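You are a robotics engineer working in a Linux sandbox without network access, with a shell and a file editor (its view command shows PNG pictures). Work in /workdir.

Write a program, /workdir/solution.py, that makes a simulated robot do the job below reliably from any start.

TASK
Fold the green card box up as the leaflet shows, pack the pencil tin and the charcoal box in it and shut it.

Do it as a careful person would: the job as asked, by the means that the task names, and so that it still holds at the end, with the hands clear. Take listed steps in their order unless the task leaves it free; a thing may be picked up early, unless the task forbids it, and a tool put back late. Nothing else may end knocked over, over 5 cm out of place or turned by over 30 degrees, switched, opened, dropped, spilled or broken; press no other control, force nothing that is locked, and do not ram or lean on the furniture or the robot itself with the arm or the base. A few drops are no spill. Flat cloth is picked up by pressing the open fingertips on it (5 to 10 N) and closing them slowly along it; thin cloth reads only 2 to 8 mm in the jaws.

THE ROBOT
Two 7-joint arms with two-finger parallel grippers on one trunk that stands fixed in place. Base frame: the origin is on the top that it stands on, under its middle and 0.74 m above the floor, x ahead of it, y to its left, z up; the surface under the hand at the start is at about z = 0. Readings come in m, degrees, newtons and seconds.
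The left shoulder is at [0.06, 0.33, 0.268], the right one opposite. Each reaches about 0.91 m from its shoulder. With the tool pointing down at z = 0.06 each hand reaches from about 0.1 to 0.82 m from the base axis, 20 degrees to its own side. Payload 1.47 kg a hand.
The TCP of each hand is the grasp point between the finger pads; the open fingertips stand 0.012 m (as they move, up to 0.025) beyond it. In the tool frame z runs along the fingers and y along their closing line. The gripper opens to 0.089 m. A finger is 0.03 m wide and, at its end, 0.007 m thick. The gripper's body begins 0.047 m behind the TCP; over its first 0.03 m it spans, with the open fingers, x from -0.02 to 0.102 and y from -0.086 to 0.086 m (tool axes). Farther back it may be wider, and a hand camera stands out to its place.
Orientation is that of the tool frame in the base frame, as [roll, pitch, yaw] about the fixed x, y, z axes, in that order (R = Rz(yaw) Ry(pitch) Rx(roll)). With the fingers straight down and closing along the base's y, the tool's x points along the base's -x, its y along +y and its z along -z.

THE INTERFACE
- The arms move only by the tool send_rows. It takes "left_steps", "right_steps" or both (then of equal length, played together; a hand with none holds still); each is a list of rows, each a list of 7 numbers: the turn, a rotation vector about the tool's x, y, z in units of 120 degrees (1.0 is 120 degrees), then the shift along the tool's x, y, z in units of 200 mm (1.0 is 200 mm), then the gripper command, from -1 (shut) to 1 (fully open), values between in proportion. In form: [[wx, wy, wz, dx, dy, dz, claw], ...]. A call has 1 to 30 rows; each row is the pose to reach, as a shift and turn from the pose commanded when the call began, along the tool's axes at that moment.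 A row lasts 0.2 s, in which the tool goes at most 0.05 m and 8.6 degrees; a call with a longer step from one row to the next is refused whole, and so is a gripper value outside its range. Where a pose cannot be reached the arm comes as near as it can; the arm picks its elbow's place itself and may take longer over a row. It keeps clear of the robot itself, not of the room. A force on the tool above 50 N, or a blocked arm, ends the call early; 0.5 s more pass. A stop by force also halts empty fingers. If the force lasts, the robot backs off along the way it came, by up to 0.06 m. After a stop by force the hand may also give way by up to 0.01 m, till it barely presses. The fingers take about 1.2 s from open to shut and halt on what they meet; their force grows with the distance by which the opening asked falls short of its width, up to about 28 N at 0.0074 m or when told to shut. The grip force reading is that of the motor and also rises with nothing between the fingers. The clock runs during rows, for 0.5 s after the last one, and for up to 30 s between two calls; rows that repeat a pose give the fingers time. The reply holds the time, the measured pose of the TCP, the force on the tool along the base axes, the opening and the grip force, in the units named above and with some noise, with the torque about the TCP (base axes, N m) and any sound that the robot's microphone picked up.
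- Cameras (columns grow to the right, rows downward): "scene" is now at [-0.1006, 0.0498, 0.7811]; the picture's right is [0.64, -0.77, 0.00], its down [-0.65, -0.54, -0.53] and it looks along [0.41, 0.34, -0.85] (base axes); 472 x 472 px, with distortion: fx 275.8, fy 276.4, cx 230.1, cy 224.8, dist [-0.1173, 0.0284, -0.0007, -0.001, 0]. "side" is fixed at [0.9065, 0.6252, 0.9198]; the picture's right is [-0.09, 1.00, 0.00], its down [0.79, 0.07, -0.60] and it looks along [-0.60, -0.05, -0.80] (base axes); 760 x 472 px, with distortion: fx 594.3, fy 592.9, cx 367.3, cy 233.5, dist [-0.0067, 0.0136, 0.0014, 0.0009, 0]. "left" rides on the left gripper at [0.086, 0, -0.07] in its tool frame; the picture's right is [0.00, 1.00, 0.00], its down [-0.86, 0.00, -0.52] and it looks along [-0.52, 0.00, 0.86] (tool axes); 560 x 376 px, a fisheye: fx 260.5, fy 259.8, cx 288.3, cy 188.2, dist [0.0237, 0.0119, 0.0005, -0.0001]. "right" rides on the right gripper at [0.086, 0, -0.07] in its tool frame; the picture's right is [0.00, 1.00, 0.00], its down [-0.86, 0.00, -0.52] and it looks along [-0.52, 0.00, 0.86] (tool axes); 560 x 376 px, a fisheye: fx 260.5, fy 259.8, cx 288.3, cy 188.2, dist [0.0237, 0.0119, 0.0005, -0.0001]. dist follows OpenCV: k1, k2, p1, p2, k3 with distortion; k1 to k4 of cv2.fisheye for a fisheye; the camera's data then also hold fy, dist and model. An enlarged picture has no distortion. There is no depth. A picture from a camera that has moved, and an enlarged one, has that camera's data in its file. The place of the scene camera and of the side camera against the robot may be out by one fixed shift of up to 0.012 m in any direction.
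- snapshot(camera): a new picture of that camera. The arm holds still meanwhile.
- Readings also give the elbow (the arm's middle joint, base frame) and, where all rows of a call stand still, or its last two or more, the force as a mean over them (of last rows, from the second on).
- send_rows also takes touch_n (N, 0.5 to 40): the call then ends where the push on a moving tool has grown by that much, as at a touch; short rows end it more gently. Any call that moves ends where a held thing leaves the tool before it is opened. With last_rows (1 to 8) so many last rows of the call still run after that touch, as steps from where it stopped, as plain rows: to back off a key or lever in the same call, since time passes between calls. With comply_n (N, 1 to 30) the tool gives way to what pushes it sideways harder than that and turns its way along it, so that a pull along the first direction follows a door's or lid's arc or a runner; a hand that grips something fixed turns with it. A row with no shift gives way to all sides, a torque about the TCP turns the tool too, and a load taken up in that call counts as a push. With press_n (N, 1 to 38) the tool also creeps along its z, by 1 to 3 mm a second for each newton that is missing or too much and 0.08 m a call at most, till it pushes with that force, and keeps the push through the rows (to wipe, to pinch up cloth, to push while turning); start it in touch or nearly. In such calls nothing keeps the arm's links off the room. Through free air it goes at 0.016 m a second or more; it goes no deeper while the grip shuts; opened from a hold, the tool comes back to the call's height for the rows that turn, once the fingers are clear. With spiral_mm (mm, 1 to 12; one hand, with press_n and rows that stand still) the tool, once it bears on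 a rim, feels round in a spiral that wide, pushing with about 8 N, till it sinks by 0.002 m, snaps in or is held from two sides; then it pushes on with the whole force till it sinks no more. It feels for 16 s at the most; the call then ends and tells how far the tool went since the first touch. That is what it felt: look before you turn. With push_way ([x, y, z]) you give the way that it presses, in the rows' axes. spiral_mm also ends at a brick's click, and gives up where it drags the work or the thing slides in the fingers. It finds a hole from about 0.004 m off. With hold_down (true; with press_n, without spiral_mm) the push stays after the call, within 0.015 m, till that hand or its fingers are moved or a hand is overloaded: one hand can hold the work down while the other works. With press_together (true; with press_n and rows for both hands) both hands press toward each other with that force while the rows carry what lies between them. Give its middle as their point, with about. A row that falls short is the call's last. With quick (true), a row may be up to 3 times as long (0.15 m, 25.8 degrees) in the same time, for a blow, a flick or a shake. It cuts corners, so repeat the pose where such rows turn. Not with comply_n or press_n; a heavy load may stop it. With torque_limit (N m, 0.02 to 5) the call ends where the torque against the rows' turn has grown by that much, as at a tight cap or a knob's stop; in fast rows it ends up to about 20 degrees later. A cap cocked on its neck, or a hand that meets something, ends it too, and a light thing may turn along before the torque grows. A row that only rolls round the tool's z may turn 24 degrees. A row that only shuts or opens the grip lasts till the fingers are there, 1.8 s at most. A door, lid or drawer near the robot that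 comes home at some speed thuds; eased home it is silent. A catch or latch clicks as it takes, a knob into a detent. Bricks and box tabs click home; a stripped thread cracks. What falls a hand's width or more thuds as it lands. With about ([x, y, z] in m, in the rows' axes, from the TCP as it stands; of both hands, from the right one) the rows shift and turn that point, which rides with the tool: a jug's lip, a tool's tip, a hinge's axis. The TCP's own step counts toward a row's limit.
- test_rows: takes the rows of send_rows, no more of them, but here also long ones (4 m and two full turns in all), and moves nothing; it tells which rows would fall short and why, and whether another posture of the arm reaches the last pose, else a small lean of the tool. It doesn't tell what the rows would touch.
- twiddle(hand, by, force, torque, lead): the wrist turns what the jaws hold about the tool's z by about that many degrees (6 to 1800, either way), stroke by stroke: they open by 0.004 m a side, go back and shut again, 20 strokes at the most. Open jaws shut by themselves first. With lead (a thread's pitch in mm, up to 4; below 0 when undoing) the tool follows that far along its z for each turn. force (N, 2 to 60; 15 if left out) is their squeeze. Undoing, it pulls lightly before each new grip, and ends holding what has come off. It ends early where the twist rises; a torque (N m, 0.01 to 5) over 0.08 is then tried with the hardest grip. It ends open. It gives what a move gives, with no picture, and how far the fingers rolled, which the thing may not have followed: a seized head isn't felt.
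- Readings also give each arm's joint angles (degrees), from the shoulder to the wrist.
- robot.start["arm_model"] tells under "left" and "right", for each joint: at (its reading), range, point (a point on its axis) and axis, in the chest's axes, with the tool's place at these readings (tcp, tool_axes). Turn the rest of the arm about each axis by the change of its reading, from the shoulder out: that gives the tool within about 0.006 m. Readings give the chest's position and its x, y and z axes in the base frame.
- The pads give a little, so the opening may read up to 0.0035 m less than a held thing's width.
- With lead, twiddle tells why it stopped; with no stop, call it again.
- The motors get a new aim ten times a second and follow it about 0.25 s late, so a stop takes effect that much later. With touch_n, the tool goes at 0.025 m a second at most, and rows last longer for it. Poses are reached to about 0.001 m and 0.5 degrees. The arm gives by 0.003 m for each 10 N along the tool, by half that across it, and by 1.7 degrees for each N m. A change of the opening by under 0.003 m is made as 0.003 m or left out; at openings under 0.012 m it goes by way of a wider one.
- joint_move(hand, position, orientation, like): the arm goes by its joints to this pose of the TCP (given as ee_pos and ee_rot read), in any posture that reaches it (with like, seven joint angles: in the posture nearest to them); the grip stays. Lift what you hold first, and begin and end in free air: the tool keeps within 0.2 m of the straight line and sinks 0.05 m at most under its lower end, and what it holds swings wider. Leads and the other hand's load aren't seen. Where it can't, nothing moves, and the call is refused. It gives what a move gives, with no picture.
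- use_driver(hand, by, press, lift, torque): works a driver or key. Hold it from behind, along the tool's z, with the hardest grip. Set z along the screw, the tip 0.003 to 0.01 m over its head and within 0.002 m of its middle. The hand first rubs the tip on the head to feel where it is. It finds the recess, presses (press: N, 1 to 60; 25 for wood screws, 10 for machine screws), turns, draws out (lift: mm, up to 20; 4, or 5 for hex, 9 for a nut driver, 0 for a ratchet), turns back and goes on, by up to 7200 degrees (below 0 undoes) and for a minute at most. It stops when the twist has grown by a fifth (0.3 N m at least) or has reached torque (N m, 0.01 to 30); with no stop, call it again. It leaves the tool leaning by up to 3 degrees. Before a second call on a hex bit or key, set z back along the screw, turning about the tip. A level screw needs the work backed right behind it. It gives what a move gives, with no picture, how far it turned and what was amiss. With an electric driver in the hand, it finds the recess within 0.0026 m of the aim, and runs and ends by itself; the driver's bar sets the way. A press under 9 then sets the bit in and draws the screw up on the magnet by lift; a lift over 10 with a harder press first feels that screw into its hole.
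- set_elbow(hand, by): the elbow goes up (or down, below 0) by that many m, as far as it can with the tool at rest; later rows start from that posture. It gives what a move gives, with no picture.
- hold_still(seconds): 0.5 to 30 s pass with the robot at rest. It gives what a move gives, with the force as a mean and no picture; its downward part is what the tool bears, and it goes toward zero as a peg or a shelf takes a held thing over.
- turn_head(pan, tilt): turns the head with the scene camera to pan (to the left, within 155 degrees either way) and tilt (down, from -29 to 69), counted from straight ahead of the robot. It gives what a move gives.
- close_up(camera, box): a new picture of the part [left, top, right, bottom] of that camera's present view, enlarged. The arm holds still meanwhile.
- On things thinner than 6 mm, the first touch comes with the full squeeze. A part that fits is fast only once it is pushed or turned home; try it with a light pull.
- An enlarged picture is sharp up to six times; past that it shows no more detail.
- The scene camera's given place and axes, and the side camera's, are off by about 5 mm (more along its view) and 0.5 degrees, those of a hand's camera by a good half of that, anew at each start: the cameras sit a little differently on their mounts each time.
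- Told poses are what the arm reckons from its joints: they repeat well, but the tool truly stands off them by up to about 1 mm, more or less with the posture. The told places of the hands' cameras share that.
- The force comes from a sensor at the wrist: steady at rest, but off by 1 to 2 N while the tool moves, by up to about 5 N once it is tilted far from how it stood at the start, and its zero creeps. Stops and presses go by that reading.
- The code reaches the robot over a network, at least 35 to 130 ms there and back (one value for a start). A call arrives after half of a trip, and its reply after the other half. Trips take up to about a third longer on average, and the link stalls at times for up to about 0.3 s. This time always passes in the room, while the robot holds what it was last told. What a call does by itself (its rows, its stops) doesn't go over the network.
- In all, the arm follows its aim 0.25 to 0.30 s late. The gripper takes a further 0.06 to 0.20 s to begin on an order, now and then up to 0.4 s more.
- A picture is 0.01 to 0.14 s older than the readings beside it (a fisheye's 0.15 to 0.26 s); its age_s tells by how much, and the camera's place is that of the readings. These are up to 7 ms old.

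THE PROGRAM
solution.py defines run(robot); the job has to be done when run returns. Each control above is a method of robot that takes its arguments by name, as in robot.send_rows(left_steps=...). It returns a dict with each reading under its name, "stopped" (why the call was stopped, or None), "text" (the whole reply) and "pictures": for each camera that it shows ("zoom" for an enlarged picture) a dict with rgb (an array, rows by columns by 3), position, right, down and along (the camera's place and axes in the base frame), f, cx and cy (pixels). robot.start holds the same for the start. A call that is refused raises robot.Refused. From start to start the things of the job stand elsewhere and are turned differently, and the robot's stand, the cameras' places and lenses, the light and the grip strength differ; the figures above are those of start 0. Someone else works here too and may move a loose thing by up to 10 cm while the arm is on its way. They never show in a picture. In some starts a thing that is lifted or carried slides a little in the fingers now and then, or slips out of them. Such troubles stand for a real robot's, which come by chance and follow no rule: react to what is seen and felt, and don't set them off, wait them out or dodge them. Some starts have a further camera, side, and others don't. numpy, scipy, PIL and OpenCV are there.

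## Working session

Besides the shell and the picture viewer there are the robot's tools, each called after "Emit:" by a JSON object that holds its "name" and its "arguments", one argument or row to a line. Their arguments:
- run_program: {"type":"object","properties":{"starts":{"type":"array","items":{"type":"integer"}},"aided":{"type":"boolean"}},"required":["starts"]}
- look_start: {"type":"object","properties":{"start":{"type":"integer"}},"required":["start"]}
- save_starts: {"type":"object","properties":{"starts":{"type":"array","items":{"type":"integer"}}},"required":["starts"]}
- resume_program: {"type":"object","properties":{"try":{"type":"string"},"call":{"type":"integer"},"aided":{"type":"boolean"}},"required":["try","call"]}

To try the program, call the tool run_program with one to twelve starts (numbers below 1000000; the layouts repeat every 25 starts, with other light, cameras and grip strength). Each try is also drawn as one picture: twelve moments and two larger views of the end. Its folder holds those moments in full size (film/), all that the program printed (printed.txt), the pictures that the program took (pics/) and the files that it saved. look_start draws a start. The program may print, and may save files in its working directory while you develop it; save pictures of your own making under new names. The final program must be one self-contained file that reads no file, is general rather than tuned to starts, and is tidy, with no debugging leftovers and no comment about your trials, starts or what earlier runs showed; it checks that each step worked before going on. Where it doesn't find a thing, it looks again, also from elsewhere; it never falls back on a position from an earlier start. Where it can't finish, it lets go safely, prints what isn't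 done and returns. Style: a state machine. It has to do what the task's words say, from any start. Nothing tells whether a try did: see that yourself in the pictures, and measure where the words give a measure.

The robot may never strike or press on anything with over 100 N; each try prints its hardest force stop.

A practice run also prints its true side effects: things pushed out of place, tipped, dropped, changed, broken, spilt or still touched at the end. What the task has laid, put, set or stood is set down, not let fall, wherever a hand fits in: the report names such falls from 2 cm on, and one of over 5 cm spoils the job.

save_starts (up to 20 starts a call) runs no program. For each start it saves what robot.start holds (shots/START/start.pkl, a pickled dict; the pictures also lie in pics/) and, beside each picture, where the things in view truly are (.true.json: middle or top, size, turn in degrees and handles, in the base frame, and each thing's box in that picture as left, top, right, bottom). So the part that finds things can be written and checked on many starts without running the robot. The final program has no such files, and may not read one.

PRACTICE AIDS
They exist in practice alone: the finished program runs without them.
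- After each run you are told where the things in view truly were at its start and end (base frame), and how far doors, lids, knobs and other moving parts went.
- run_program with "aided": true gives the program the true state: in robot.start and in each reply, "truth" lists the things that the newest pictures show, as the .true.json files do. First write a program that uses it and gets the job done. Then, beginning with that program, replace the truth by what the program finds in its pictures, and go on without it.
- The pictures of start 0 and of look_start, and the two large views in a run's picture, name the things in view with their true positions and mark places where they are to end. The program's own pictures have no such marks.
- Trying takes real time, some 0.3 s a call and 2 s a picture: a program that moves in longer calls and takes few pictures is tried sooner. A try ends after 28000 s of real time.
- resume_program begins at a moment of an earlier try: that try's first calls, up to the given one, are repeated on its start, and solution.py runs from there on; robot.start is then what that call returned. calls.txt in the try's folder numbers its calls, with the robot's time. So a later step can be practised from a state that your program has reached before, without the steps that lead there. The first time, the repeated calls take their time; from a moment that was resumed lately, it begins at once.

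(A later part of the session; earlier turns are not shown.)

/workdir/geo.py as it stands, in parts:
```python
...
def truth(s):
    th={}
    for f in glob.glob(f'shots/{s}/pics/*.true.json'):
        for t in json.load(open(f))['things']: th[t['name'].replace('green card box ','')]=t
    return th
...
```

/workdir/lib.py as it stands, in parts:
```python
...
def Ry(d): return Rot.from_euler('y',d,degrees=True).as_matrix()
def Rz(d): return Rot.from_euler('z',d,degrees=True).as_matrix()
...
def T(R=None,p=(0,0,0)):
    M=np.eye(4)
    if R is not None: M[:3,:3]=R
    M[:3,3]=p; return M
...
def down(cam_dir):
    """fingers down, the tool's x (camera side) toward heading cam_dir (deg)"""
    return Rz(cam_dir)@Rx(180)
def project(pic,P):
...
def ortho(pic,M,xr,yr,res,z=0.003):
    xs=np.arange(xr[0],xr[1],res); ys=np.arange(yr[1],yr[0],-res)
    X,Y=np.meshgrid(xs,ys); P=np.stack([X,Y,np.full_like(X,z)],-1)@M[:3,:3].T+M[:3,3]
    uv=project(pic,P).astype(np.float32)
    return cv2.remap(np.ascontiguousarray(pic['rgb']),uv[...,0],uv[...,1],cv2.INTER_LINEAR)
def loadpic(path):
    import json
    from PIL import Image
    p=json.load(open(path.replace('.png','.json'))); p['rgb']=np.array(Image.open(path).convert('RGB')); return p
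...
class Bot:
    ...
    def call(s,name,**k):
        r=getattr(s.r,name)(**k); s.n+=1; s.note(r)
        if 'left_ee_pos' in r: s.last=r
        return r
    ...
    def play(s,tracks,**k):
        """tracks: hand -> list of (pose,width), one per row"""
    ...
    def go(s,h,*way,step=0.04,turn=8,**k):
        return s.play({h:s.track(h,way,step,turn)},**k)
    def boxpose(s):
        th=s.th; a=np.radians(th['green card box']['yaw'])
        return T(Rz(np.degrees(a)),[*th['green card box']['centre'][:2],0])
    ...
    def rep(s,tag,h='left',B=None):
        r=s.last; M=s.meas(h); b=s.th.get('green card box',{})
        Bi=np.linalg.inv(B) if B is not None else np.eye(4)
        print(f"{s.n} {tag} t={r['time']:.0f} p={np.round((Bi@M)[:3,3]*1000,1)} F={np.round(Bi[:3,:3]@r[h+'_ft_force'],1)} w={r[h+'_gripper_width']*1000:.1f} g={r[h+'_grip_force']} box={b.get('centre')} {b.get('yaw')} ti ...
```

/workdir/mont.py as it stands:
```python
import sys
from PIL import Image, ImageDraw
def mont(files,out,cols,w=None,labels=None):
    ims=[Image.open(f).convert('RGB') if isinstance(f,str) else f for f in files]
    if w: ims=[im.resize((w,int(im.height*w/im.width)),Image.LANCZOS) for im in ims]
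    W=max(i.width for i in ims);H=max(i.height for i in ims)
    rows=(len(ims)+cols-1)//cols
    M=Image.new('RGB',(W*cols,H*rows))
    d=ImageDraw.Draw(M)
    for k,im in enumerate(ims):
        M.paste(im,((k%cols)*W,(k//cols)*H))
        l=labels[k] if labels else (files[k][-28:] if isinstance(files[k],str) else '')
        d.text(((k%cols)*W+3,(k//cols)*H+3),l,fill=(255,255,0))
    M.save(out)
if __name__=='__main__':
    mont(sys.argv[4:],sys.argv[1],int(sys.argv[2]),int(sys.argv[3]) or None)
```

Emit:
{"name": "run_program", "arguments": {
  "starts": [10],
  "aided": true
}}

```text
start 10: the program ran to its end; ended at 54 s after 36 calls; force stops 0; side effects: none; picture: runs/004_start10/film.png
truly, at the start (base frame, m): green card box middle [0.368, 0.472, 0.002], turned 168.0 degrees; pencil tin middle [0.614, 0.692, 0.009], turned -17.0 degrees; green card box inside top [0.368, 0.47, 0.003], turned 168.0 degrees; charcoal box middle [0.121, 0.204, 0.009], turned -1.0 degrees; green card box lid flap middle [0.303, 0.175, 0.002], turned to 0.0 degrees (shut 90.0, open 0.0); green card box left lid wing middle [0.422, 0.244, 0.002], turned to 0.0 degrees (shut 90.0, open 0.0); green card box front wall middle [0.391, 0.575, 0.002], turned to -0.0 degrees (shut 90.0, open 0.0); green card box wall top middle [0.397, 0.603, 0.002], turned to -0.0 degrees (shut 90.0, open 0.0); green card box right front ear middle [0.282, 0.6, 0.002], turned to -0.0 degrees (shut 90.0, open 0.0); green card box right side middle [0.259, 0.495, 0.002], turned to 0.0 degrees (shut 90.0, open 0.0); green card box inner wall middle [0.402, 0.629, 0.002], turned to 0.0 degrees (shut 90.0, open 0.0); green card box left front ear middle [0.499, 0.553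, 0.002], turned to -0.0 degrees (shut 90.0, open 0.0); green card box left side middle [0.477, 0.448, 0.002], turned to 0.0 degrees (shut 90.0, open 0.0); green card box lid middle [0.324, 0.269, 0.002], turned to 0.0 degrees (shut 90.0, open 0.0); green card box back wall middle [0.345, 0.368, 0.002], turned to -0.0 degrees (shut 90.0, open 0.0); green card box leaflet middle [0.694, 0.276, 0.133], turned -121.0 degrees
truly, at the end (base frame, m): green card box middle [0.368, 0.472, 0.002], turned 168.0 degrees; pencil tin middle [0.614, 0.692, 0.009], turned -17.0 degrees; green card box inside top [0.368, 0.47, 0.003], turned 168.0 degrees; charcoal box middle [0.121, 0.204, 0.009], turned -1.0 degrees; green card box back wall middle [0.345, 0.368, 0.002], turned to 0.0 degrees (shut 90.0, open 0.0); green card box front wall middle [0.391, 0.576, 0.002], turned to 0.0 degrees (shut 90.0, open 0.0); green card box right side middle [0.259, 0.495, 0.002], turned to 0.0 degrees (shut 90.0, open 0.0); green card box left side middle [0.477, 0.448, 0.002], turned to 0.0 degrees (shut 90.0, open 0.0); green card box wall top middle [0.397, 0.603, 0.002], turned to -0.0 degrees (shut 90.0, open 0.0); green card box right back ear middle [0.237, 0.392, 0.002], turned to 0.0 degrees (shut 90.0, open 0.0); green card box left back ear middle [0.454, 0.345, 0.002], turned to 0.0 degrees (shut 90.0, open 0.0); green card box right front ear middle [0.283, 0.6, 0.002], turned to -0.0 degrees (shut 90.0, open 0.0); green card box left front ear middle [0.499, 0.553, 0.002], turned to 0.0 degrees (shut 90.0, open 0.0); green card box inner wall middle [0.403, 0.63, 0.002], turned to -0.0 degrees (shut 90.0, open 0.0); green card box lid middle [0.324, 0.269, 0.002], turned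 to -0.0 degrees (shut 90.0, open 0.0); green card box right lid wing middle [0.225, 0.288, 0.002], turned to 0.0 degrees (shut 90.0, open 0.0)
truly, parts that move: green card box lid flap turns from 90 (shut) to 0 (open) degrees: 0 at the start, 0 to 0 on the way, 0 at the end; green card box left lid wing turns from 90 (shut) to 0 (open) degrees: 0 at the start, 0 to 0 on the way, 0 at the end; green card box front wall turns from 90 (shut) to 0 (open) degrees: -0 at the start, -0 to -0 on the way, 0 at the end; green card box wall top turns from 90 (shut) to 0 (open) degrees: -0 at the start, -0 to -0 on the way, -0 at the end; green card box right front ear turns from 90 (shut) to 0 (open) degrees: -0 at the start, -0 to -0 on the way, -0 at the end; green card box right side turns from 90 (shut) to 0 (open) degrees: 0 at the start, 0 to 0 on the way, 0 at the end; green card box inner wall turns from 90 (shut) to 0 (open) degrees: 0 at the start, 0 to 0 on the way, -0 at the end; green card box left front ear turns from 90 (shut) to 0 (open) degrees: -0 at the start, -0 to -0 on the way, 0 at the end
2] 168.0 tilt=0 |  stopped in row 15 (left hand): the force on the tool changed by as much as was asked; the commanded pose now lies on the row's line, as far along as the tool got
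23 touch 0.07 3.3 t=34 p=[ 0.4 -0.  21.7] F=[-0.1 -0.   0.6] w=69.9 g=0.2 box=[0.368, 0.472, 0.002] 168.0 tilt=0 |  stopped in row 11 (left hand): the force on the tool changed by as much as was asked; the commanded pose now lies on the row's line, as far along as the tool got
26 touch 0.05 2.8 t=39 p=[ 0.3  0.5 25.9] F=[-0.1 -0.   0.8] w=50.0 g=0.1 box=[0.368, 0.472, 0.002] 168.0 tilt=0 |  stopped in row 9 (left hand): the force on the tool changed by as much as was asked; the commanded pose now lies on the row's line, as far along as the tool got
29 touch 0.03 2.9 t=45 p=[-0.5 -0.2 27.9] F=[0.2 0.1 1.1] w=30.0 g=0.1 box=[0.368, 0.472, 0.002] 168.0 tilt=0 |  stopped in row 8 (left hand): the force on the tool changed by as much as was asked; the commanded pose now lies on the row's line, as far along as the tool got
32 touch 0.015 2.6 t=49 p=[ 0.1  0.3 28.4] F=[0.2 0.2 1.1] w=14.8 g=0.3 box=[0.368, 0.472, 0.002] 168.0 tilt=0 |  stopped in row 8 (left hand): the force on the tool changed by as much as was asked; the commanded pose now lies on the row's line, as far along as the tool got
35 touch 0 3.2 t=54 p=[-0.4 -0.4 27.3] F=[-0.   0.1  0.5] w=0.0 g=21.7 box=[0.368, 0.472, 0.002] 168.0 tilt=0 |  stopped in row 8 (left hand): the force on the tool changed by as much as was asked; the commanded pose now lies on the row's line, as far along as the tool got
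time: 53.6
left_ee_pos: [0.3685, 0.4723, 0.0273]
left_ee_rot: [-179.8, 0.0, 167.6]
left_ft_force: [0.0, -0.1, 0.5]
left_torque: [0.04, -0.01, 0.0]
left_gripper_width: 0.0
left_grip_force: 21.7
left_joint angles: [-48.6, 1.5, 23.5, 155.7, -1.2, 23.1, 143.6]
left_elbow: [0.112, 0.3581, 0.56]
right_ee_pos: [0.462, 0.0287, 0.2612]
right_ee_rot: [180.0, 0.0, 180.0]
right_ft_force: [-0.1, -0.1, -0.1]
right_torque: [0.01, -0.02, -0.01]
right_gripper_width: 0.0887
right_grip_force: 0.1
right_joint angles: [33.9, 12.3, 8.8, 96.3, -2.0, 71.4, -136.9]
right_elbow: [0.1499, -0.2601, 0.543]
left joints allow a turn about the tool's z of: [320.0, -30.0]
chest position: [-0.0, -0.0001, 0.268]
chest axes: [[1.0, 0.0, 0.0], [0.0, 1.0, 0.0], [0.0, 0.0, 1.0]]
head pan, tilt: [53.8, 51.4]
stopped in row 8 (left hand): the force on the tool changed by as much as was asked; the commanded pose now lies on the row's line, as far along as the tool got
```

```bash
cd /workdir; R=runs/004_start10; head -c 2600 $R/printed.txt; ls $R/pics | tr '\n' ' '; python3 mont.py /tmp/a.png 3 600 $R/pics/*zoom.png
```

```text
/workdir/runs/004_start10
2.3400306701660156 time: 2.4
left_ee_pos: [0.4467, 0.5067, 0.1999]
left_ee_rot: [-180.0, 0.1, -172.1]
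left_ft_force: [-0.1, -0.1, -0.1]
left_torque: [0.02, -0.03, 0.0]
left_gripper_width: 0.0887
left_grip_force: 0.1
left_joint angles: [-43.0, -7.0, 17.9, 129.2, 2.6, 57.5, 161.3]
left_elbow: [0.081, 0.3279, 0.5651]
right_ee_pos: [0.4621, 0.0286, 0.2612]
right_ee_rot: [180.0, 0.0, 180.0]
right_ft_force: [0.0, 0.0, 0.0]
right_torque: [0.0, 0.01, 0.0]
right_gripper_width: 0.0887
right_grip_force: 0.1
right_joint angles: [33.9, 12.3, 8.8, 96.3, -2.0, 71.4, -136.9]
right_elbow: [0.1498, -0.2598, 0.5431]
left joints allow a turn about the tool's z of: [340.0, -10.0]
chest position: [-0.0, -0.0001, 0.268]
chest axes: [[1.0, 0.0, 0.0], [0.0, 1.0, 0.0], [0.0, 0.0, 1.0]]
head pan, tilt: [53.8, 51.4] [] 16
1.089660882949829
4 look t=5 p=[-37.6 -79.8 195.4] F=[-0.   0.6 -0.3] w=88.7 g=0.2 box=[0.368, 0.472, 0.002] 168.0 tilt=0 |  
6 look t=7 p=[-37.6  58.6 195.1] F=[-0.   0.7 -0.4] w=88.7 g=0.0 box=[0.368, 0.472, 0.002] 168.0 tilt=0 |  
8 look t=10 p=[-37.8 199.8 195.3] F=[-0.2  0.3 -0.1] w=88.7 g=0.1 box=[0.368, 0.472, 0.002] 168.0 tilt=0 |  
20 touch 0.089 4.5 t=29 p=[-0.5 -1.  15.5] F=[-0.   0.1  0.9] w=88.3 g=0.3 box=[0.368, 0.472, 0.002] 168.0 tilt=0 |  stopped in row 15 (left hand): the force on the tool changed by as much as was asked; the commanded pose now lies on the row's line, as far along as the tool got
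23 touch 0.07 3.3 t=34 p=[ 0.4 -0.  21.7] F=[-0.1 -0.   0.6] w=69.9 g=0.2 box=[0.368, 0.472, 0.002] 168.0 tilt=0 |  stopped in row 11 (left hand): the force on the tool changed by as much as was asked; the commanded pose now lies on the row's line, as far along as the tool got
26 touch 0.05 2.8 t=39 p=[ 0.3  0.5 25.9] F=[-0.1 -0.   0.8] w=50.0 g=0.1 box=[0.368, 0.472, 0.002] 168.0 tilt=0 |  stopped in row 9 (left hand): the force on the tool changed by as much as was asked; the commanded pose now lies on the row's line, as far along as the tool got
29 touch 0.03 2.9 t=45 p=[-0.5 -0.2 27.9] F=[0.2 0.1 1.1] w=30.0 g=0.1 box=[0.368, 0.472, 0.002] 168.0 tilt=0 |  stopped in row 8 (left hand): the force on the tool changed by as much as was asked; the commanded pose now lies on the row's line, as far along as the tool got
32 touch 0.015 2.6 t=49 p=[ 0.1  0.3 28.4] F=[0.2 0.2 1.1] w=14.8 g=0.3 box=[0.368, 0.472, 0.002] 168.0 tilt=0 |  stopped in row 8 (left hand): the force on the tool changed by as much as was asked; the commanded pose now lies on the row's line, as far along as the tool got
35 touch 0 3.2 t=54 p=[-0.4 -0.4 27.3] F=[000_left.json 000_left.png 000_right.json 000_right.png 000_scene.json 000_scene.png 000_side.json 000_side.png 002_left.json 002_left.png 004_zoom.json 004_zoom.png 007_zoom.json 007_zoom.png 009_zoom.json 009_zoom.png 014_zoom.json 014_zoom.png 016_zoom.json 016_zoom.png 019_zoom.json 019_zoom.png 021_zoom.json 021_zoom.png 
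```

View /tmp/a.png

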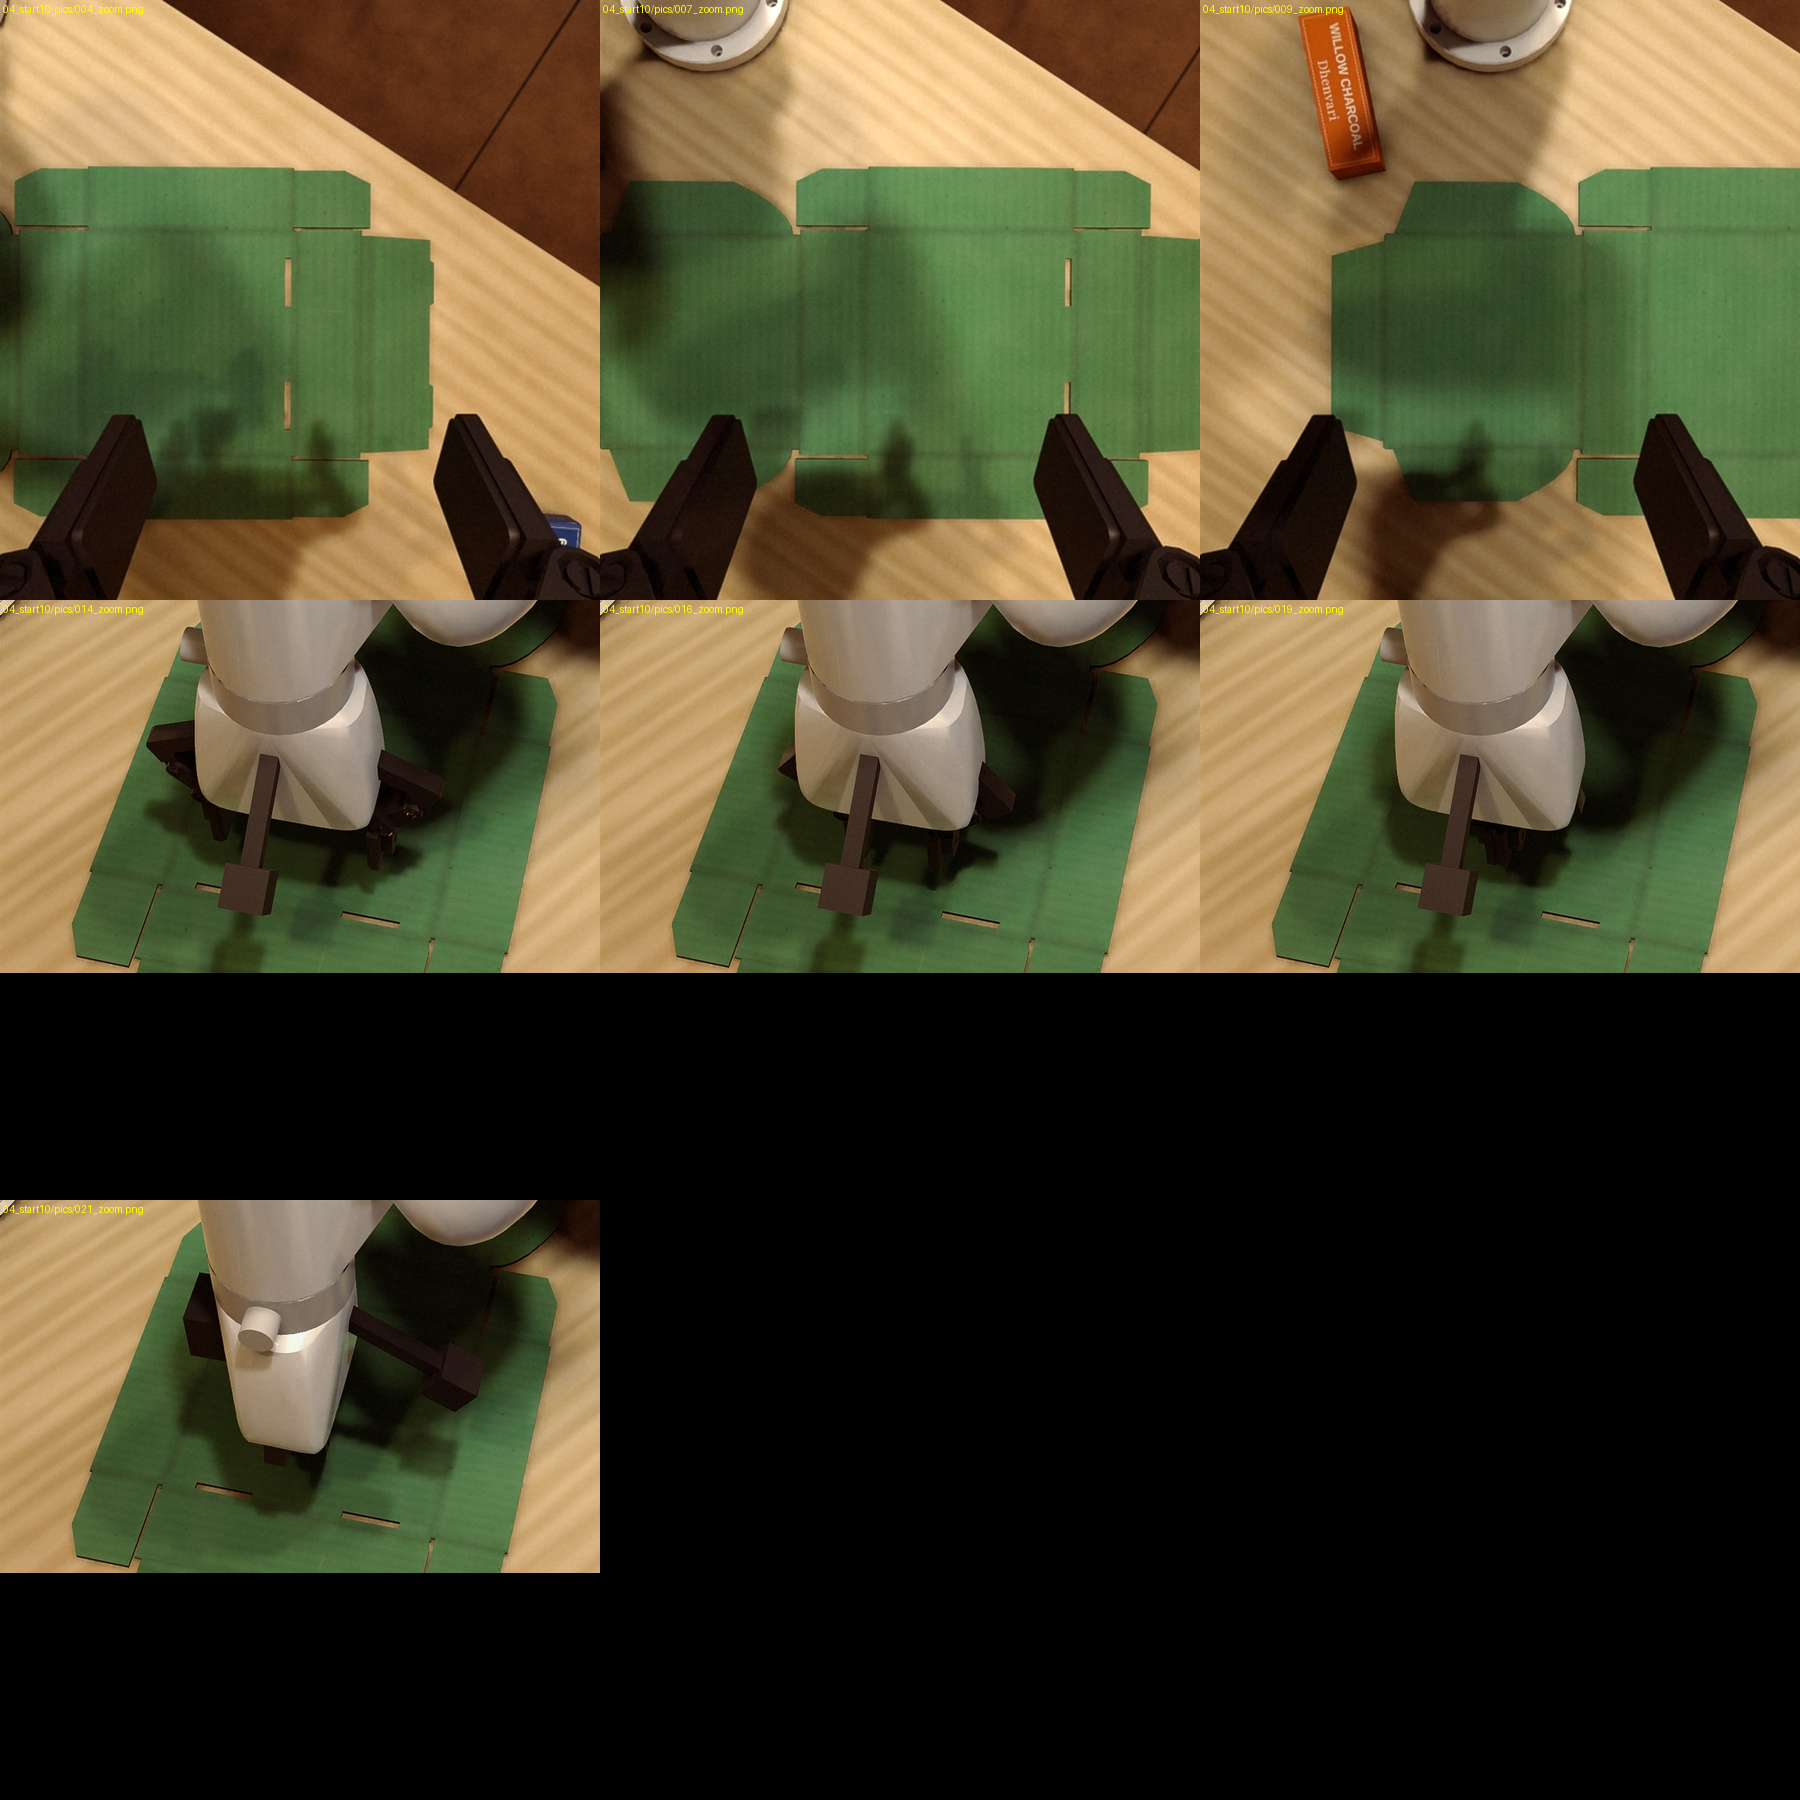

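```bash
cd /workdir; cat > /tmp/o.py <<'E'
import sys; sys.path.insert(0,'/workdir')
from lib import *; import geo
c,a=geo.boxpose(geo.truth(10)); B=T(Rz(np.degrees(a)),[*c,0]); print(c,np.degrees(a))
res=0.00025
for n,yr in (('004',(-0.2,0.14)),('009',(0.0,0.34))):
    p=loadpic(f'runs/004_start10/pics/{n}_zoom.png')
    o=ortho(p,B,(-0.15,0.15),yr,res).astype(float)
    g=(o[...,1]-o[...,0])/(o.sum(-1)+20)
    m=(cv2.GaussianBlur(g,(0,0),1)>0.02).astype(np.uint8)
    cs,_=cv2.findContours(m,cv2.RETR_CCOMP,cv2.CHAIN_APPROX_NONE)
    for k in cs:
        if cv2.contourArea(k)>300:
            q=cv2.approxPolyDP(k,3.5,True)[:,0]
            print(n,[(round(float(-150+x*0.25),1),round(float(yr[1]*1000-y*0.25),1)) for x,y in q])
E
python3 /tmp/o.py
```

```text
[0.368 0.472] 167.70041160976567
004 [(-115.2, -82.0), (-120.5, -78.8), (-124.8, -82.5), (-122.5, -83.2), (-123.0, -85.2), (-121.2, -83.2), (-119.8, -83.5), (-118.8, -81.0), (-116.8, -83.2)]
004 [(-121.8, 131.5), (-130.8, 113.5), (-130.8, 106.8), (-90.0, 83.5), (-90.2, 130.8)]
004 [(-74.8, 140.0), (-74.5, 138.0), (-77.8, 135.5), (-80.8, 128.8), (-84.0, 126.8), (-85.5, 77.5), (-55.2, 58.2), (-55.0, 43.0), (-60.2, 37.0), (-104.8, 23.8), (-122.0, 27.8), (-124.0, 26.5), (-125.2, 28.5), (-125.8, 27.0), (-127.5, 28.5), (-130.0, 28.2), (-124.0, 25.0), (-124.5, 22.5), (-126.0, 21.8), (-125.8, 20.5), (-123.5, 20.2), (-124.5, 18.5), (-120.5, 20.2), (-118.5, 19.0), (-121.8, 15.2), (-116.0, 14.8), (-115.0, 12.0), (-113.2, 12.0), (-112.0, 9.5), (-109.8, 10.0), (-109.2, 8.2), (-112.0, 7.2), (-114.5, 8.8), (-113.5, 10.5), (-116.5, 9.8), (-119.0, 12.0), (-121.2, 8.8), (-119.2, 9.8), (-116.5, 7.5), (-118.5, 7.8), (-120.8, 6.0), (-122.2, 9.5), (-125.0, 10.0), (-124.8, 12.8), (-126.8, 12.5), (-127.8, 14.0), (-129.5, 12.5), (-126.0, 11.2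), (-125.8, 5.2), (-128.8, 3.0), (-126.8, 3.2), (-126.0, 2.0), (-127.5, 0.2), (-131.0, 3.8), (-131.2, 0.8), (-130.0, 0.8), (-131.2, -1.8), (-130.0, -5.8), (-131.2, -6.2), (-131.5, -15.8), (-129.8, -16.5), (-131.2, -22.8), (-130.0, -27.5), (-126.2, -29.8), (-129.2, -30.5), (-130.0, -29.0), (-131.0, -30.5), (-130.8, -35.8), (-128.5, -35.8), (-131.0, -38.8), (-127.0, -44.2), (-128.8, -45.5), (-127.2, -47.0), (-127.2, -49.5), (-124.5, -50.8), (-126.8, -52.8), (-122.0, -55.8), (-123.2, -60.2), (-124.0, -56.0), (-125.2, -58.0), (-127.2, -57.5), (-126.8, -53.2), (-129.5, -56.8), (-128.0, -58.2), (-130.5, -60.5), (-131.0, -69.8), (-128.2, -71.0), (-129.0, -73.0), (-127.0, -75.0), (-127.0, -73.0), (-125.2, -71.8), (-124.8, -73.0), (-123.8, -71.5), (-118.8, -73.0), (-117.5, -71.2), (-112.0, -73.8), (-108.5, -73.0), (-109.2, -76.0), (-107.8, -76.5), (-109.0, -78.5), (-115.8, -78.5), (-116.5, -76.8), (-117.2, -78.2), (-113.2, -80.0), (-114.0, -84.2), (-117.2, -87.5), (-115.8, -93.8), (-117.2, -91.8), (-118.8, -94.0), (-124.0, -88.2), (-122.8, -87.2), (-124.8, -85.5), (-127.8, -84.8), (-129.2, -87.2), (-129.8, -105.5), (-129.0, -109.8), (-127.0, -112.0), (-128.2, -114.2), (-125.0, -112.8), (-124.5, -110.8), (-122.5, -112.5), (-123.2, -114.0), (-121.5, -115.8), (-125.2, -116.5), (-123.0, -117.2), (-124.2, -125.2), (-121.5, -132.2), (-118.8, -133.8), (-89.0, -133.2), (-88.2, -111.5), (-90.0, -98.5), (-88.8, -77.8), (-86.5, -76.2), (-84.8, -78.2), (-86.0, -84.8), (-85.0, -100.5), (-85.8, -126.8), (-82.5, -127.8), (-81.5, -129.5), (-78.2, -178.5), (-64.2, -179.2), (-60.0, -182.0), (-33.5, -182.0), (-29.8, -179.2), (26.8, -178.8), (32.5, -181.8), (59.0, -181.8), (64.8, -178.8), (76.8, -178.8), (78.2, -173.8), (80.5, -129.5), (85.0, -125.8), (85.8, -108.8), (86.8, -108.8), (87.5, -132.0),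 (89.0, -133.8), (119.2, -133.5), (129.5, -114.8), (129.5, -77.2), (131.2, -75.0), (131.8, 76.5), (129.8, 79.2), (129.2, 115.2), (119.8, 132.8), (88.5, 132.5), (87.2, 121.2), (87.2, 79.8), (85.5, 78.0), (83.5, 81.8), (83.2, 127.8), (79.0, 131.0), (79.0, 134.8), (80.5, 136.8), (86.8, 137.8), (90.2, 140.0), (62.5, 140.0), (63.2, 138.2), (59.0, 136.8), (58.0, 135.0), (54.8, 137.0), (51.8, 136.2), (51.8, 134.8), (55.0, 134.8), (53.0, 130.0), (47.5, 131.5), (49.2, 133.2), (51.8, 132.2), (50.0, 135.5), (49.2, 133.2), (45.0, 134.2), (45.0, 132.5), (47.0, 131.0), (45.2, 129.8), (46.8, 130.0), (47.2, 128.8), (44.0, 127.2), (40.5, 129.5), (38.8, 127.8), (35.8, 129.2), (33.8, 128.0), (31.5, 131.0), (29.2, 127.2), (25.0, 130.0), (22.5, 127.5), (21.5, 129.0), (18.8, 128.0), (17.2, 131.5), (19.8, 132.0), (22.2, 135.0), (19.5, 139.0), (17.2, 136.5), (15.5, 136.5), (14.2, 140.0)]
004 [(-122.0, -112.2), (-118.8, -109.8), (-117.0, -110.0), (-116.2, -113.8), (-115.2, -111.5), (-114.0, -112.2), (-114.2, -114.8), (-118.0, -115.2), (-117.8, -113.8), (-119.2, -113.2), (-120.2, -114.5)]
004 [(-119.2, -107.2), (-112.0, -103.8), (-111.0, -105.0), (-112.2, -106.2), (-113.8, -105.0), (-113.8, -107.5), (-109.0, -106.0), (-106.0, -108.0), (-107.5, -108.0), (-110.8, -112.2), (-111.5, -110.2), (-110.0, -107.8), (-113.0, -109.5), (-117.2, -109.0)]
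004 [(85.5, -76.2), (87.5, -77.8), (86.2, -88.2), (83.8, -80.2)]
004 [(27.5, -71.5), (29.0, -70.0), (33.5, -69.8), (62.8, -70.0), (64.2, -73.2), (63.0, -75.2), (29.0, -75.8), (27.5, -74.2)]
004 [(-65.8, -71.8), (-63.0, -69.8), (-30.8, -69.8), (-29.0, -70.8), (-28.5, -74.0), (-30.2, -75.8), (-63.8, -76.0)]
004 [(-109.0, -10.8), (-105.0, -11.8), (-105.8, -15.2), (-101.8, -13.5), (-102.0, -15.2), (-104.2, -16.2), (-103.2, -19.5), (-101.5, -20.0), (-103.2, -24.0), (-108.2, -22.5), (-107.0, -21.2), (-105.5, -22.0), (-106.0, -20.2), (-108.5, -20.0), (-107.2, -17.2), (-108.0, -18.5), (-110.5, -17.8), (-108.8, -19.8), (-110.2, -22.8), (-111.2, -19.8), (-113.2, -19.0), (-114.0, -14.8), (-112.5, -14.8), (-112.5, -16.8), (-111.5, -16.8), (-110.2, -13.5), (-108.2, -14.5), (-108.0, -12.8), (-110.0, -12.2)]
004 [(-119.5, 5.5), (-118.8, 2.8), (-119.8, 0.2), (-118.0, 1.2), (-115.8, 0.2), (-116.0, -1.8), (-119.2, -4.5), (-113.5, -2.8), (-115.2, 1.0), (-113.8, 4.2), (-112.0, 1.8), (-113.2, -0.2), (-111.0, -0.8), (-110.5, 1.2), (-108.5, 0.0), (-116.5, -7.8), (-120.2, -5.0), (-120.0, -2.0), (-122.2, -0.8)]
009 [(-120.0, 138.0), (-129.8, 118.5), (-129.2, 88.8), (-106.8, 96.0), (-88.8, 92.5), (-87.8, 100.0), (-88.5, 137.8)]
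009 [(62.8, 323.8), (-56.2, 323.5), (-61.2, 317.0), (-67.0, 315.0), (-75.0, 286.2), (-80.8, 283.2), (-81.5, 277.5), (-100.0, 269.2), (-101.5, 263.2), (-100.0, 262.0), (-101.2, 260.2), (-100.0, 257.2), (-101.8, 258.2), (-101.0, 255.2), (-103.5, 254.2), (-101.2, 251.0), (-102.2, 248.5), (-101.2, 245.8), (-106.2, 243.2), (-103.8, 238.2), (-106.0, 234.5), (-104.0, 234.2), (-105.0, 232.5), (-101.2, 232.8), (-101.2, 229.2), (-99.0, 228.2), (-98.0, 225.8), (-94.2, 225.0), (-96.5, 222.8), (-95.0, 220.8), (-95.8, 218.8), (-97.5, 218.0), (-98.2, 219.0), (-98.2, 216.2), (-104.0, 216.0), (-106.2, 218.2), (-107.0, 217.0), (-107.8, 218.2), (-106.2, 219.8), (-103.8, 219.8), (-103.8, 221.0), (-106.5, 221.2), (-106.0, 223.2), (-110.2, 222.5), (-111.0, 223.5), (-109.2, 223.8), (-109.0, 227.5), (-106.5, 228.0), (-106.5, 229.5), (-107.5, 228.5), (-108.5, 230.5), (-107.0, 232.2), (-107.5, 234.2), (-109.5, 234.2), (-110.2, 236.0), (-116.0, 237.0), (-115.2, 235.8), (-117.5, 235.0), (-116.5, 233.2), (-118.8, 232.8), (-119.2, 230.8), (-116.2, 226.8), (-118.0, 227.2), (-117.8, 220.8), (-116.2, 222.2), (-114.0, 216.5), (-116.5, 216.5), (-116.5, 214.2), (-118.2, 213.5), (-118.0, 211.8), (-116.5, 211.2), (-118.2, 208.0), (-116.2, 205.8), (-119.0, 202.5), (-119.8, 186.0), (-111.0, 168.0), (-103.2, 156.5), (-95.2, 148.0), (-88.8, 143.8), (-80.2, 141.0), (-80.2, 136.5), (-84.0, 134.0), (-83.8, 91.2), (-59.2, 84.2), (-54.0, 76.8), (-54.0, 66.2), (-58.2, 61.0), (-84.5, 45.0), (-92.5, 36.2), (-131.2, 11.8), (-131.2, 0.2), (132.0, 0.2), (132.0, 80.8), (130.0, 86.2), (129.2, 121.2), (119.5, 138.8), (88.2, 138.2), (87.5, 86.0), (86.0, 85.0), (84.0, 89.0), (84.0, 134.2), (80.0, 137.8), (81.2, 142.2), (87.8, 143.5), (95.0, 148.0), (103.5, 157.0), (112.2, 170.2), (119.2, 184.8), (119.2, 261.5), (80.2, 278.2), (79.5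, 283.8), (75.5, 284.8), (73.8, 286.8)]
```

```bash
cd /workdir
cat >> lib.py <<'E'
def ext(w): return 0.0123+np.sqrt(0.055**2-(w/2-0.0089)**2)-0.042
def tip(R,p,w,side=0,off=0.0,x=0.0):
    """pose with rotation R whose fingertip point (side +-1 finger, off outward from its pad face) is at p"""
    return T(R,np.array(p,float)-R@np.array([x,side*(w/2+off),ext(w)]))
def zoom(b,B,p=(0,0,0.03),half=110,cam='side'):
    pic=b.r.start['pictures'].get(cam) if not hasattr(b,'sidepic') else b.sidepic
    q=project(pic,(B@np.array([*p,1]))[:3])
    H,W=pic['rgb'].shape[:2]
    l=int(np.clip(q[0]-half,0,W-2*half)); hh=int(half*H/W); t=int(np.clip(q[1]-hh,0,H-2*hh))
    return b.call('close_up',camera=cam,box=[l,t,l+2*half,t+2*hh])
E
cat > solution.py <<'E'
import sys; sys.path.insert(0,'/workdir')
from lib import *
def run(robot):
    b=Bot(robot); B=T(Rz(167.7),[0.368,0.472,0]); h='left'
    R0=down(-90)   # tool y -> ?
    sA=1 if (R0@[0,1,0])[0]<0 else -1
    xa=0.048  # outer edge of A
    def pose(phi,w,z=0.003): return (B@tip(Ry(-phi)@R0,[xa,0,z],w,sA,0.007),w)
    b.go(h,pose(-1.5,0.088,0.08)); b.go(h,pose(-1.5,0.088,0.008))
    b.go(h,pose(-1.5,0.088,0.000),step=0.002); b.rep('press',h,B)
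    def edge(th):
        e=np.array([0.0865+0.0493*np.cos(np.radians(th)),0.0015+0.0493*np.sin(np.radians(th))])-[xa,0.003]
        return np.degrees(np.arctan2(e[1],e[0])),np.linalg.norm(e)-0.007
    b.go(h,pose(-1.5,0.078,0.000),None,None); b.rep('squeeze',h,B)
    for th in (5,10,20,30,45,60):
        phi,w=edge(th)
        b.go(h,pose(phi-0.6,w-0.003,0.000),None,turn=2); b.rep(f'th {th} phi {phi:.0f} w {w*1000:.0f}',h,B)
    zoom(b,B)
    b.go(h,pose(phi,0.088,0.0),None,None);b.rep('open',h,B)
    b.go(h,pose(phi,0.088,0.08));b.rep('up',h,B)
    b.call('hold_still',seconds=3);b.rep('wait',h,B)
    zoom(b,B)
E
```

```text
(no output)
```

Emit:
{"name": "run_program", "arguments": {
  "starts": [10],
  "aided": true
}}

```text
start 10: the program ran to its end; ended at 23 s after 16 calls; force stops 0; side effects: none; picture: runs/005_start10/film.png
truly, at the start (base frame, m): green card box middle [0.368, 0.472, 0.002], turned 168.0 degrees; pencil tin middle [0.614, 0.692, 0.009], turned -17.0 degrees; green card box inside top [0.368, 0.47, 0.003], turned 168.0 degrees; charcoal box middle [0.121, 0.204, 0.009], turned -1.0 degrees; green card box lid flap middle [0.303, 0.175, 0.002], turned to 0.0 degrees (shut 90.0, open 0.0); green card box left lid wing middle [0.422, 0.244, 0.002], turned to 0.0 degrees (shut 90.0, open 0.0); green card box front wall middle [0.391, 0.575, 0.002], turned to -0.0 degrees (shut 90.0, open 0.0); green card box wall top middle [0.397, 0.603, 0.002], turned to -0.0 degrees (shut 90.0, open 0.0); green card box right front ear middle [0.282, 0.6, 0.002], turned to -0.0 degrees (shut 90.0, open 0.0); green card box right side middle [0.259, 0.495, 0.002], turned to 0.0 degrees (shut 90.0, open 0.0); green card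 box inner wall middle [0.402, 0.629, 0.002], turned to 0.0 degrees (shut 90.0, open 0.0); green card box left front ear middle [0.499, 0.553, 0.002], turned to -0.0 degrees (shut 90.0, open 0.0); green card box left side middle [0.477, 0.448, 0.002], turned to 0.0 degrees (shut 90.0, open 0.0); green card box lid middle [0.324, 0.269, 0.002], turned to 0.0 degrees (shut 90.0, open 0.0); green card box back wall middle [0.345, 0.368, 0.002], turned to -0.0 degrees (shut 90.0, open 0.0); green card box leaflet middle [0.694, 0.276, 0.133], turned -121.0 degrees
truly, at the end (base frame, m): green card box middle [0.369, 0.471, 0.002], turned 168.0 degrees; pencil tin middle [0.614, 0.692, 0.009], turned -17.0 degrees; green card box inside top [0.369, 0.47, 0.003], turned 168.0 degrees; charcoal box middle [0.121, 0.204, 0.009], turned -1.0 degrees; green card box right side middle [0.261, 0.495, 0.002], turned to 0.2 degrees (shut 90.0, open 0.0); green card box right back ear middle [0.238, 0.392, 0.002], turned to 0.0 degrees (shut 90.0, open 0.0); green card box right front ear middle [0.284, 0.6, 0.002], turned to 0.0 degrees (shut 90.0, open 0.0); green card box front wall middle [0.392, 0.575, 0.002], turned to 0.0 degrees (shut 90.0, open 0.0); green card box back wall middle [0.347, 0.367, 0.002], turned to -0.0 degrees (shut 90.0, open 0.0); green card box wall top middle [0.398, 0.602, 0.002], turned to -0.0 degrees (shut 90.0, open 0.0); green card box inner wall middle [0.404, 0.629, 0.002], turned to -0.0 degrees (shut 90.0, open 0.0); green card box left side middle [0.478, 0.447, 0.002], turned to 0.0 degrees (shut 90.0, open 0.0); green card box right lid wing middle [0.226, 0.287, 0.002], turned to 0.0 degrees (shut 90.0, open 0.0); green card box left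 back ear middle [0.455, 0.344, 0.002], turned to 0.0 degrees (shut 90.0, open 0.0); green card box left front ear middle [0.501, 0.552, 0.002], turned to -0.0 degrees (shut 90.0, open 0.0); green card box lid middle [0.325, 0.269, 0.002], turned to 0.0 degrees (shut 90.0, open 0.0)
truly, parts that move: green card box lid flap turns from 90 (shut) to 0 (open) degrees: 0 at the start, 0 to 0 on the way, 0 at the end; green card box left lid wing turns from 90 (shut) to 0 (open) degrees: 0 at the start, 0 to 0 on the way, 0 at the end; green card box front wall turns from 90 (shut) to 0 (open) degrees: -0 at the start, -0 to -0 on the way, 0 at the end; green card box wall top turns from 90 (shut) to 0 (open) degrees: -0 at the start, -0 to -0 on the way, -0 at the end; green card box right front ear turns from 90 (shut) to 0 (open) degrees: -0 at the start, -0 to -0 on the way, 0 at the end; green card box right side turns from 90 (shut) to 0 (open) degrees: 0 at the start, 0 to 7.7 on the way, 0.2 at the end; green card box inner wall turns from 90 (shut) to 0 (open) degrees: 0 at the start, 0 to 0 on the way, -0 at the end; green card box left front ear turns from 90 (shut) to 0 (open) degrees: -0 at the start, -0 to -0 on the way, -0 at the end
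4 press t=6 p=[99.1 -1.1 13.7] F=[1.  0.6 7.4] w=89.1 g=0.2 box=[0.368, 0.472, 0.002] 168.0 tilt=0 |  
5 squeeze t=8 p=[94.4 -1.  17.1] F=[ 2.  -0.7  4.9] w=80.0 g=5.9 box=[0.369, 0.471, 0.002] 168.0 tilt=0 |  
6 th 5 phi 2 w 81 t=9 p=[93.4 -1.2 19. ] F=[1.7 1.  4.9] w=79.6 g=4.7 box=[0.37, 0.471, 0.002] 168.0 tilt=0 | RS=4 
7 th 10 phi 5 w 80 t=10 p=[91.9 -0.9 21.6] F=[ 0.9 -0.1  5.8] w=78.1 g=4.8 box=[0.371, 0.471, 0.002] 168.0 tilt=0 | RS=8 
8 th 20 phi 10 w 79 t=11 p=[88.8 -0.9 25.8] F=[-0.2  0.3  3.2] w=76.8 g=0.7 box=[0.371, 0.471, 0.002] 168.0 tilt=0 |  
9 th 30 phi 16 w 77 t=13 p=[84.8 -1.2 30. ] F=[-0.8  0.7  3.7] w=74.5 g=1.7 box=[0.37, 0.471, 0.002] 168.0 tilt=0 |  
10 th 45 phi 24 w 74 t=15 p=[78.7 -0.9 34.8] F=[-0.4  0.1  2.7] w=71.6 g=0.5 box=[0.37, 0.471, 0.002] 168.0 tilt=0 |  
11 th 60 phi 33 w 68 t=16 p=[71.1 -0.2 38.4] F=[ 0.3 -0.3  1.3] w=65.9 g=0.2 box=[0.37, 0.471, 0.002] 168.0 tilt=0 |  
13 open t=18 p=[83.5 -0.9 38.9] F=[-1.   0.2  2. ] w=88.3 g=1.2 box=[0.369, 0.471, 0.002] 168.0 tilt=0 |  
14 up t=19 p=[ 84.4   0.2 118. ] F=[-0.   0.6 -0.6] w=88.0 g=0.0 box=[0.369, 0.471, 0.002] 168.0 tilt=0 |  
15 wait t=23 p=[ 84.3  -0.2 118.1] F=[0.3 0.7 0.1] w=88.0 g=0.0 box=[0.369, 0.471, 0.002] 168.0 tilt=0 |
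```

```bash
cd /workdir; cat > solution.py <<'E'
import sys; sys.path.insert(0,'/workdir')
from lib import *
def run(robot):
    b=Bot(robot); B=T(Rz(167.7),[0.368,0.472,0]); h='left'
    R0=down(-90)   # tool y -> ?
    sA=1 if (R0@[0,1,0])[0]<0 else -1
    xa=0.048  # outer edge of A
    def pose(phi,w,z=0.003,wc=None): return (B@tip(Ry(-phi)@R0,[xa,0,z],w,sA,0.007),w if wc is None else wc)
    def edge(th):
        e=np.array([0.0865+0.0493*np.cos(np.radians(th)),0.0015+0.0493*np.sin(np.radians(th))])-[xa,0.003]
        return np.degrees(np.arctan2(e[1],e[0])),np.linalg.norm(e)-0.007
    for z,sq,TH in ((-0.004,0.004,20),(-0.004,0.006,35),(-0.004,0.006,60),(-0.004,0.006,90)):
        B=T(Rz(167.7),[*b.th['green card box']['centre'][:2],0])
        b.go(h,pose(-0.5,0.088,0.04)); b.go(h,pose(-0.5,0.088,0.008))
        b.go(h,pose(-0.5,0.088,z),step=0.003); b.rep('press',h,B)
        tr=[pose(-0.5,0.082,z,0.081-sq)]*3
        for th in np.arange(5,TH+1,5):
            phi,w=edge(th); tr.append(pose(phi-0.3,w-0.001,z,w-sq))
        b.play({h:tr}); b.rep(f'th {th} phi {phi:.0f} w {w*1000:.0f}',h,B)
        b.call('hold_still',seconds=1);b.rep('wait',h,B)
        zoom(b,B)
        b.go(h,pose(phi,0.088,z),None);b.rep('open',h,B)
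        b.go(h,pose(phi,0.088,0.07));b.rep('up',h,B)
        if b.th['right side']['now']>6: break
    b.call('hold_still',seconds=3);b.rep('wait',h,B)
    zoom(b,B)
E
```

```text
(no output)
```

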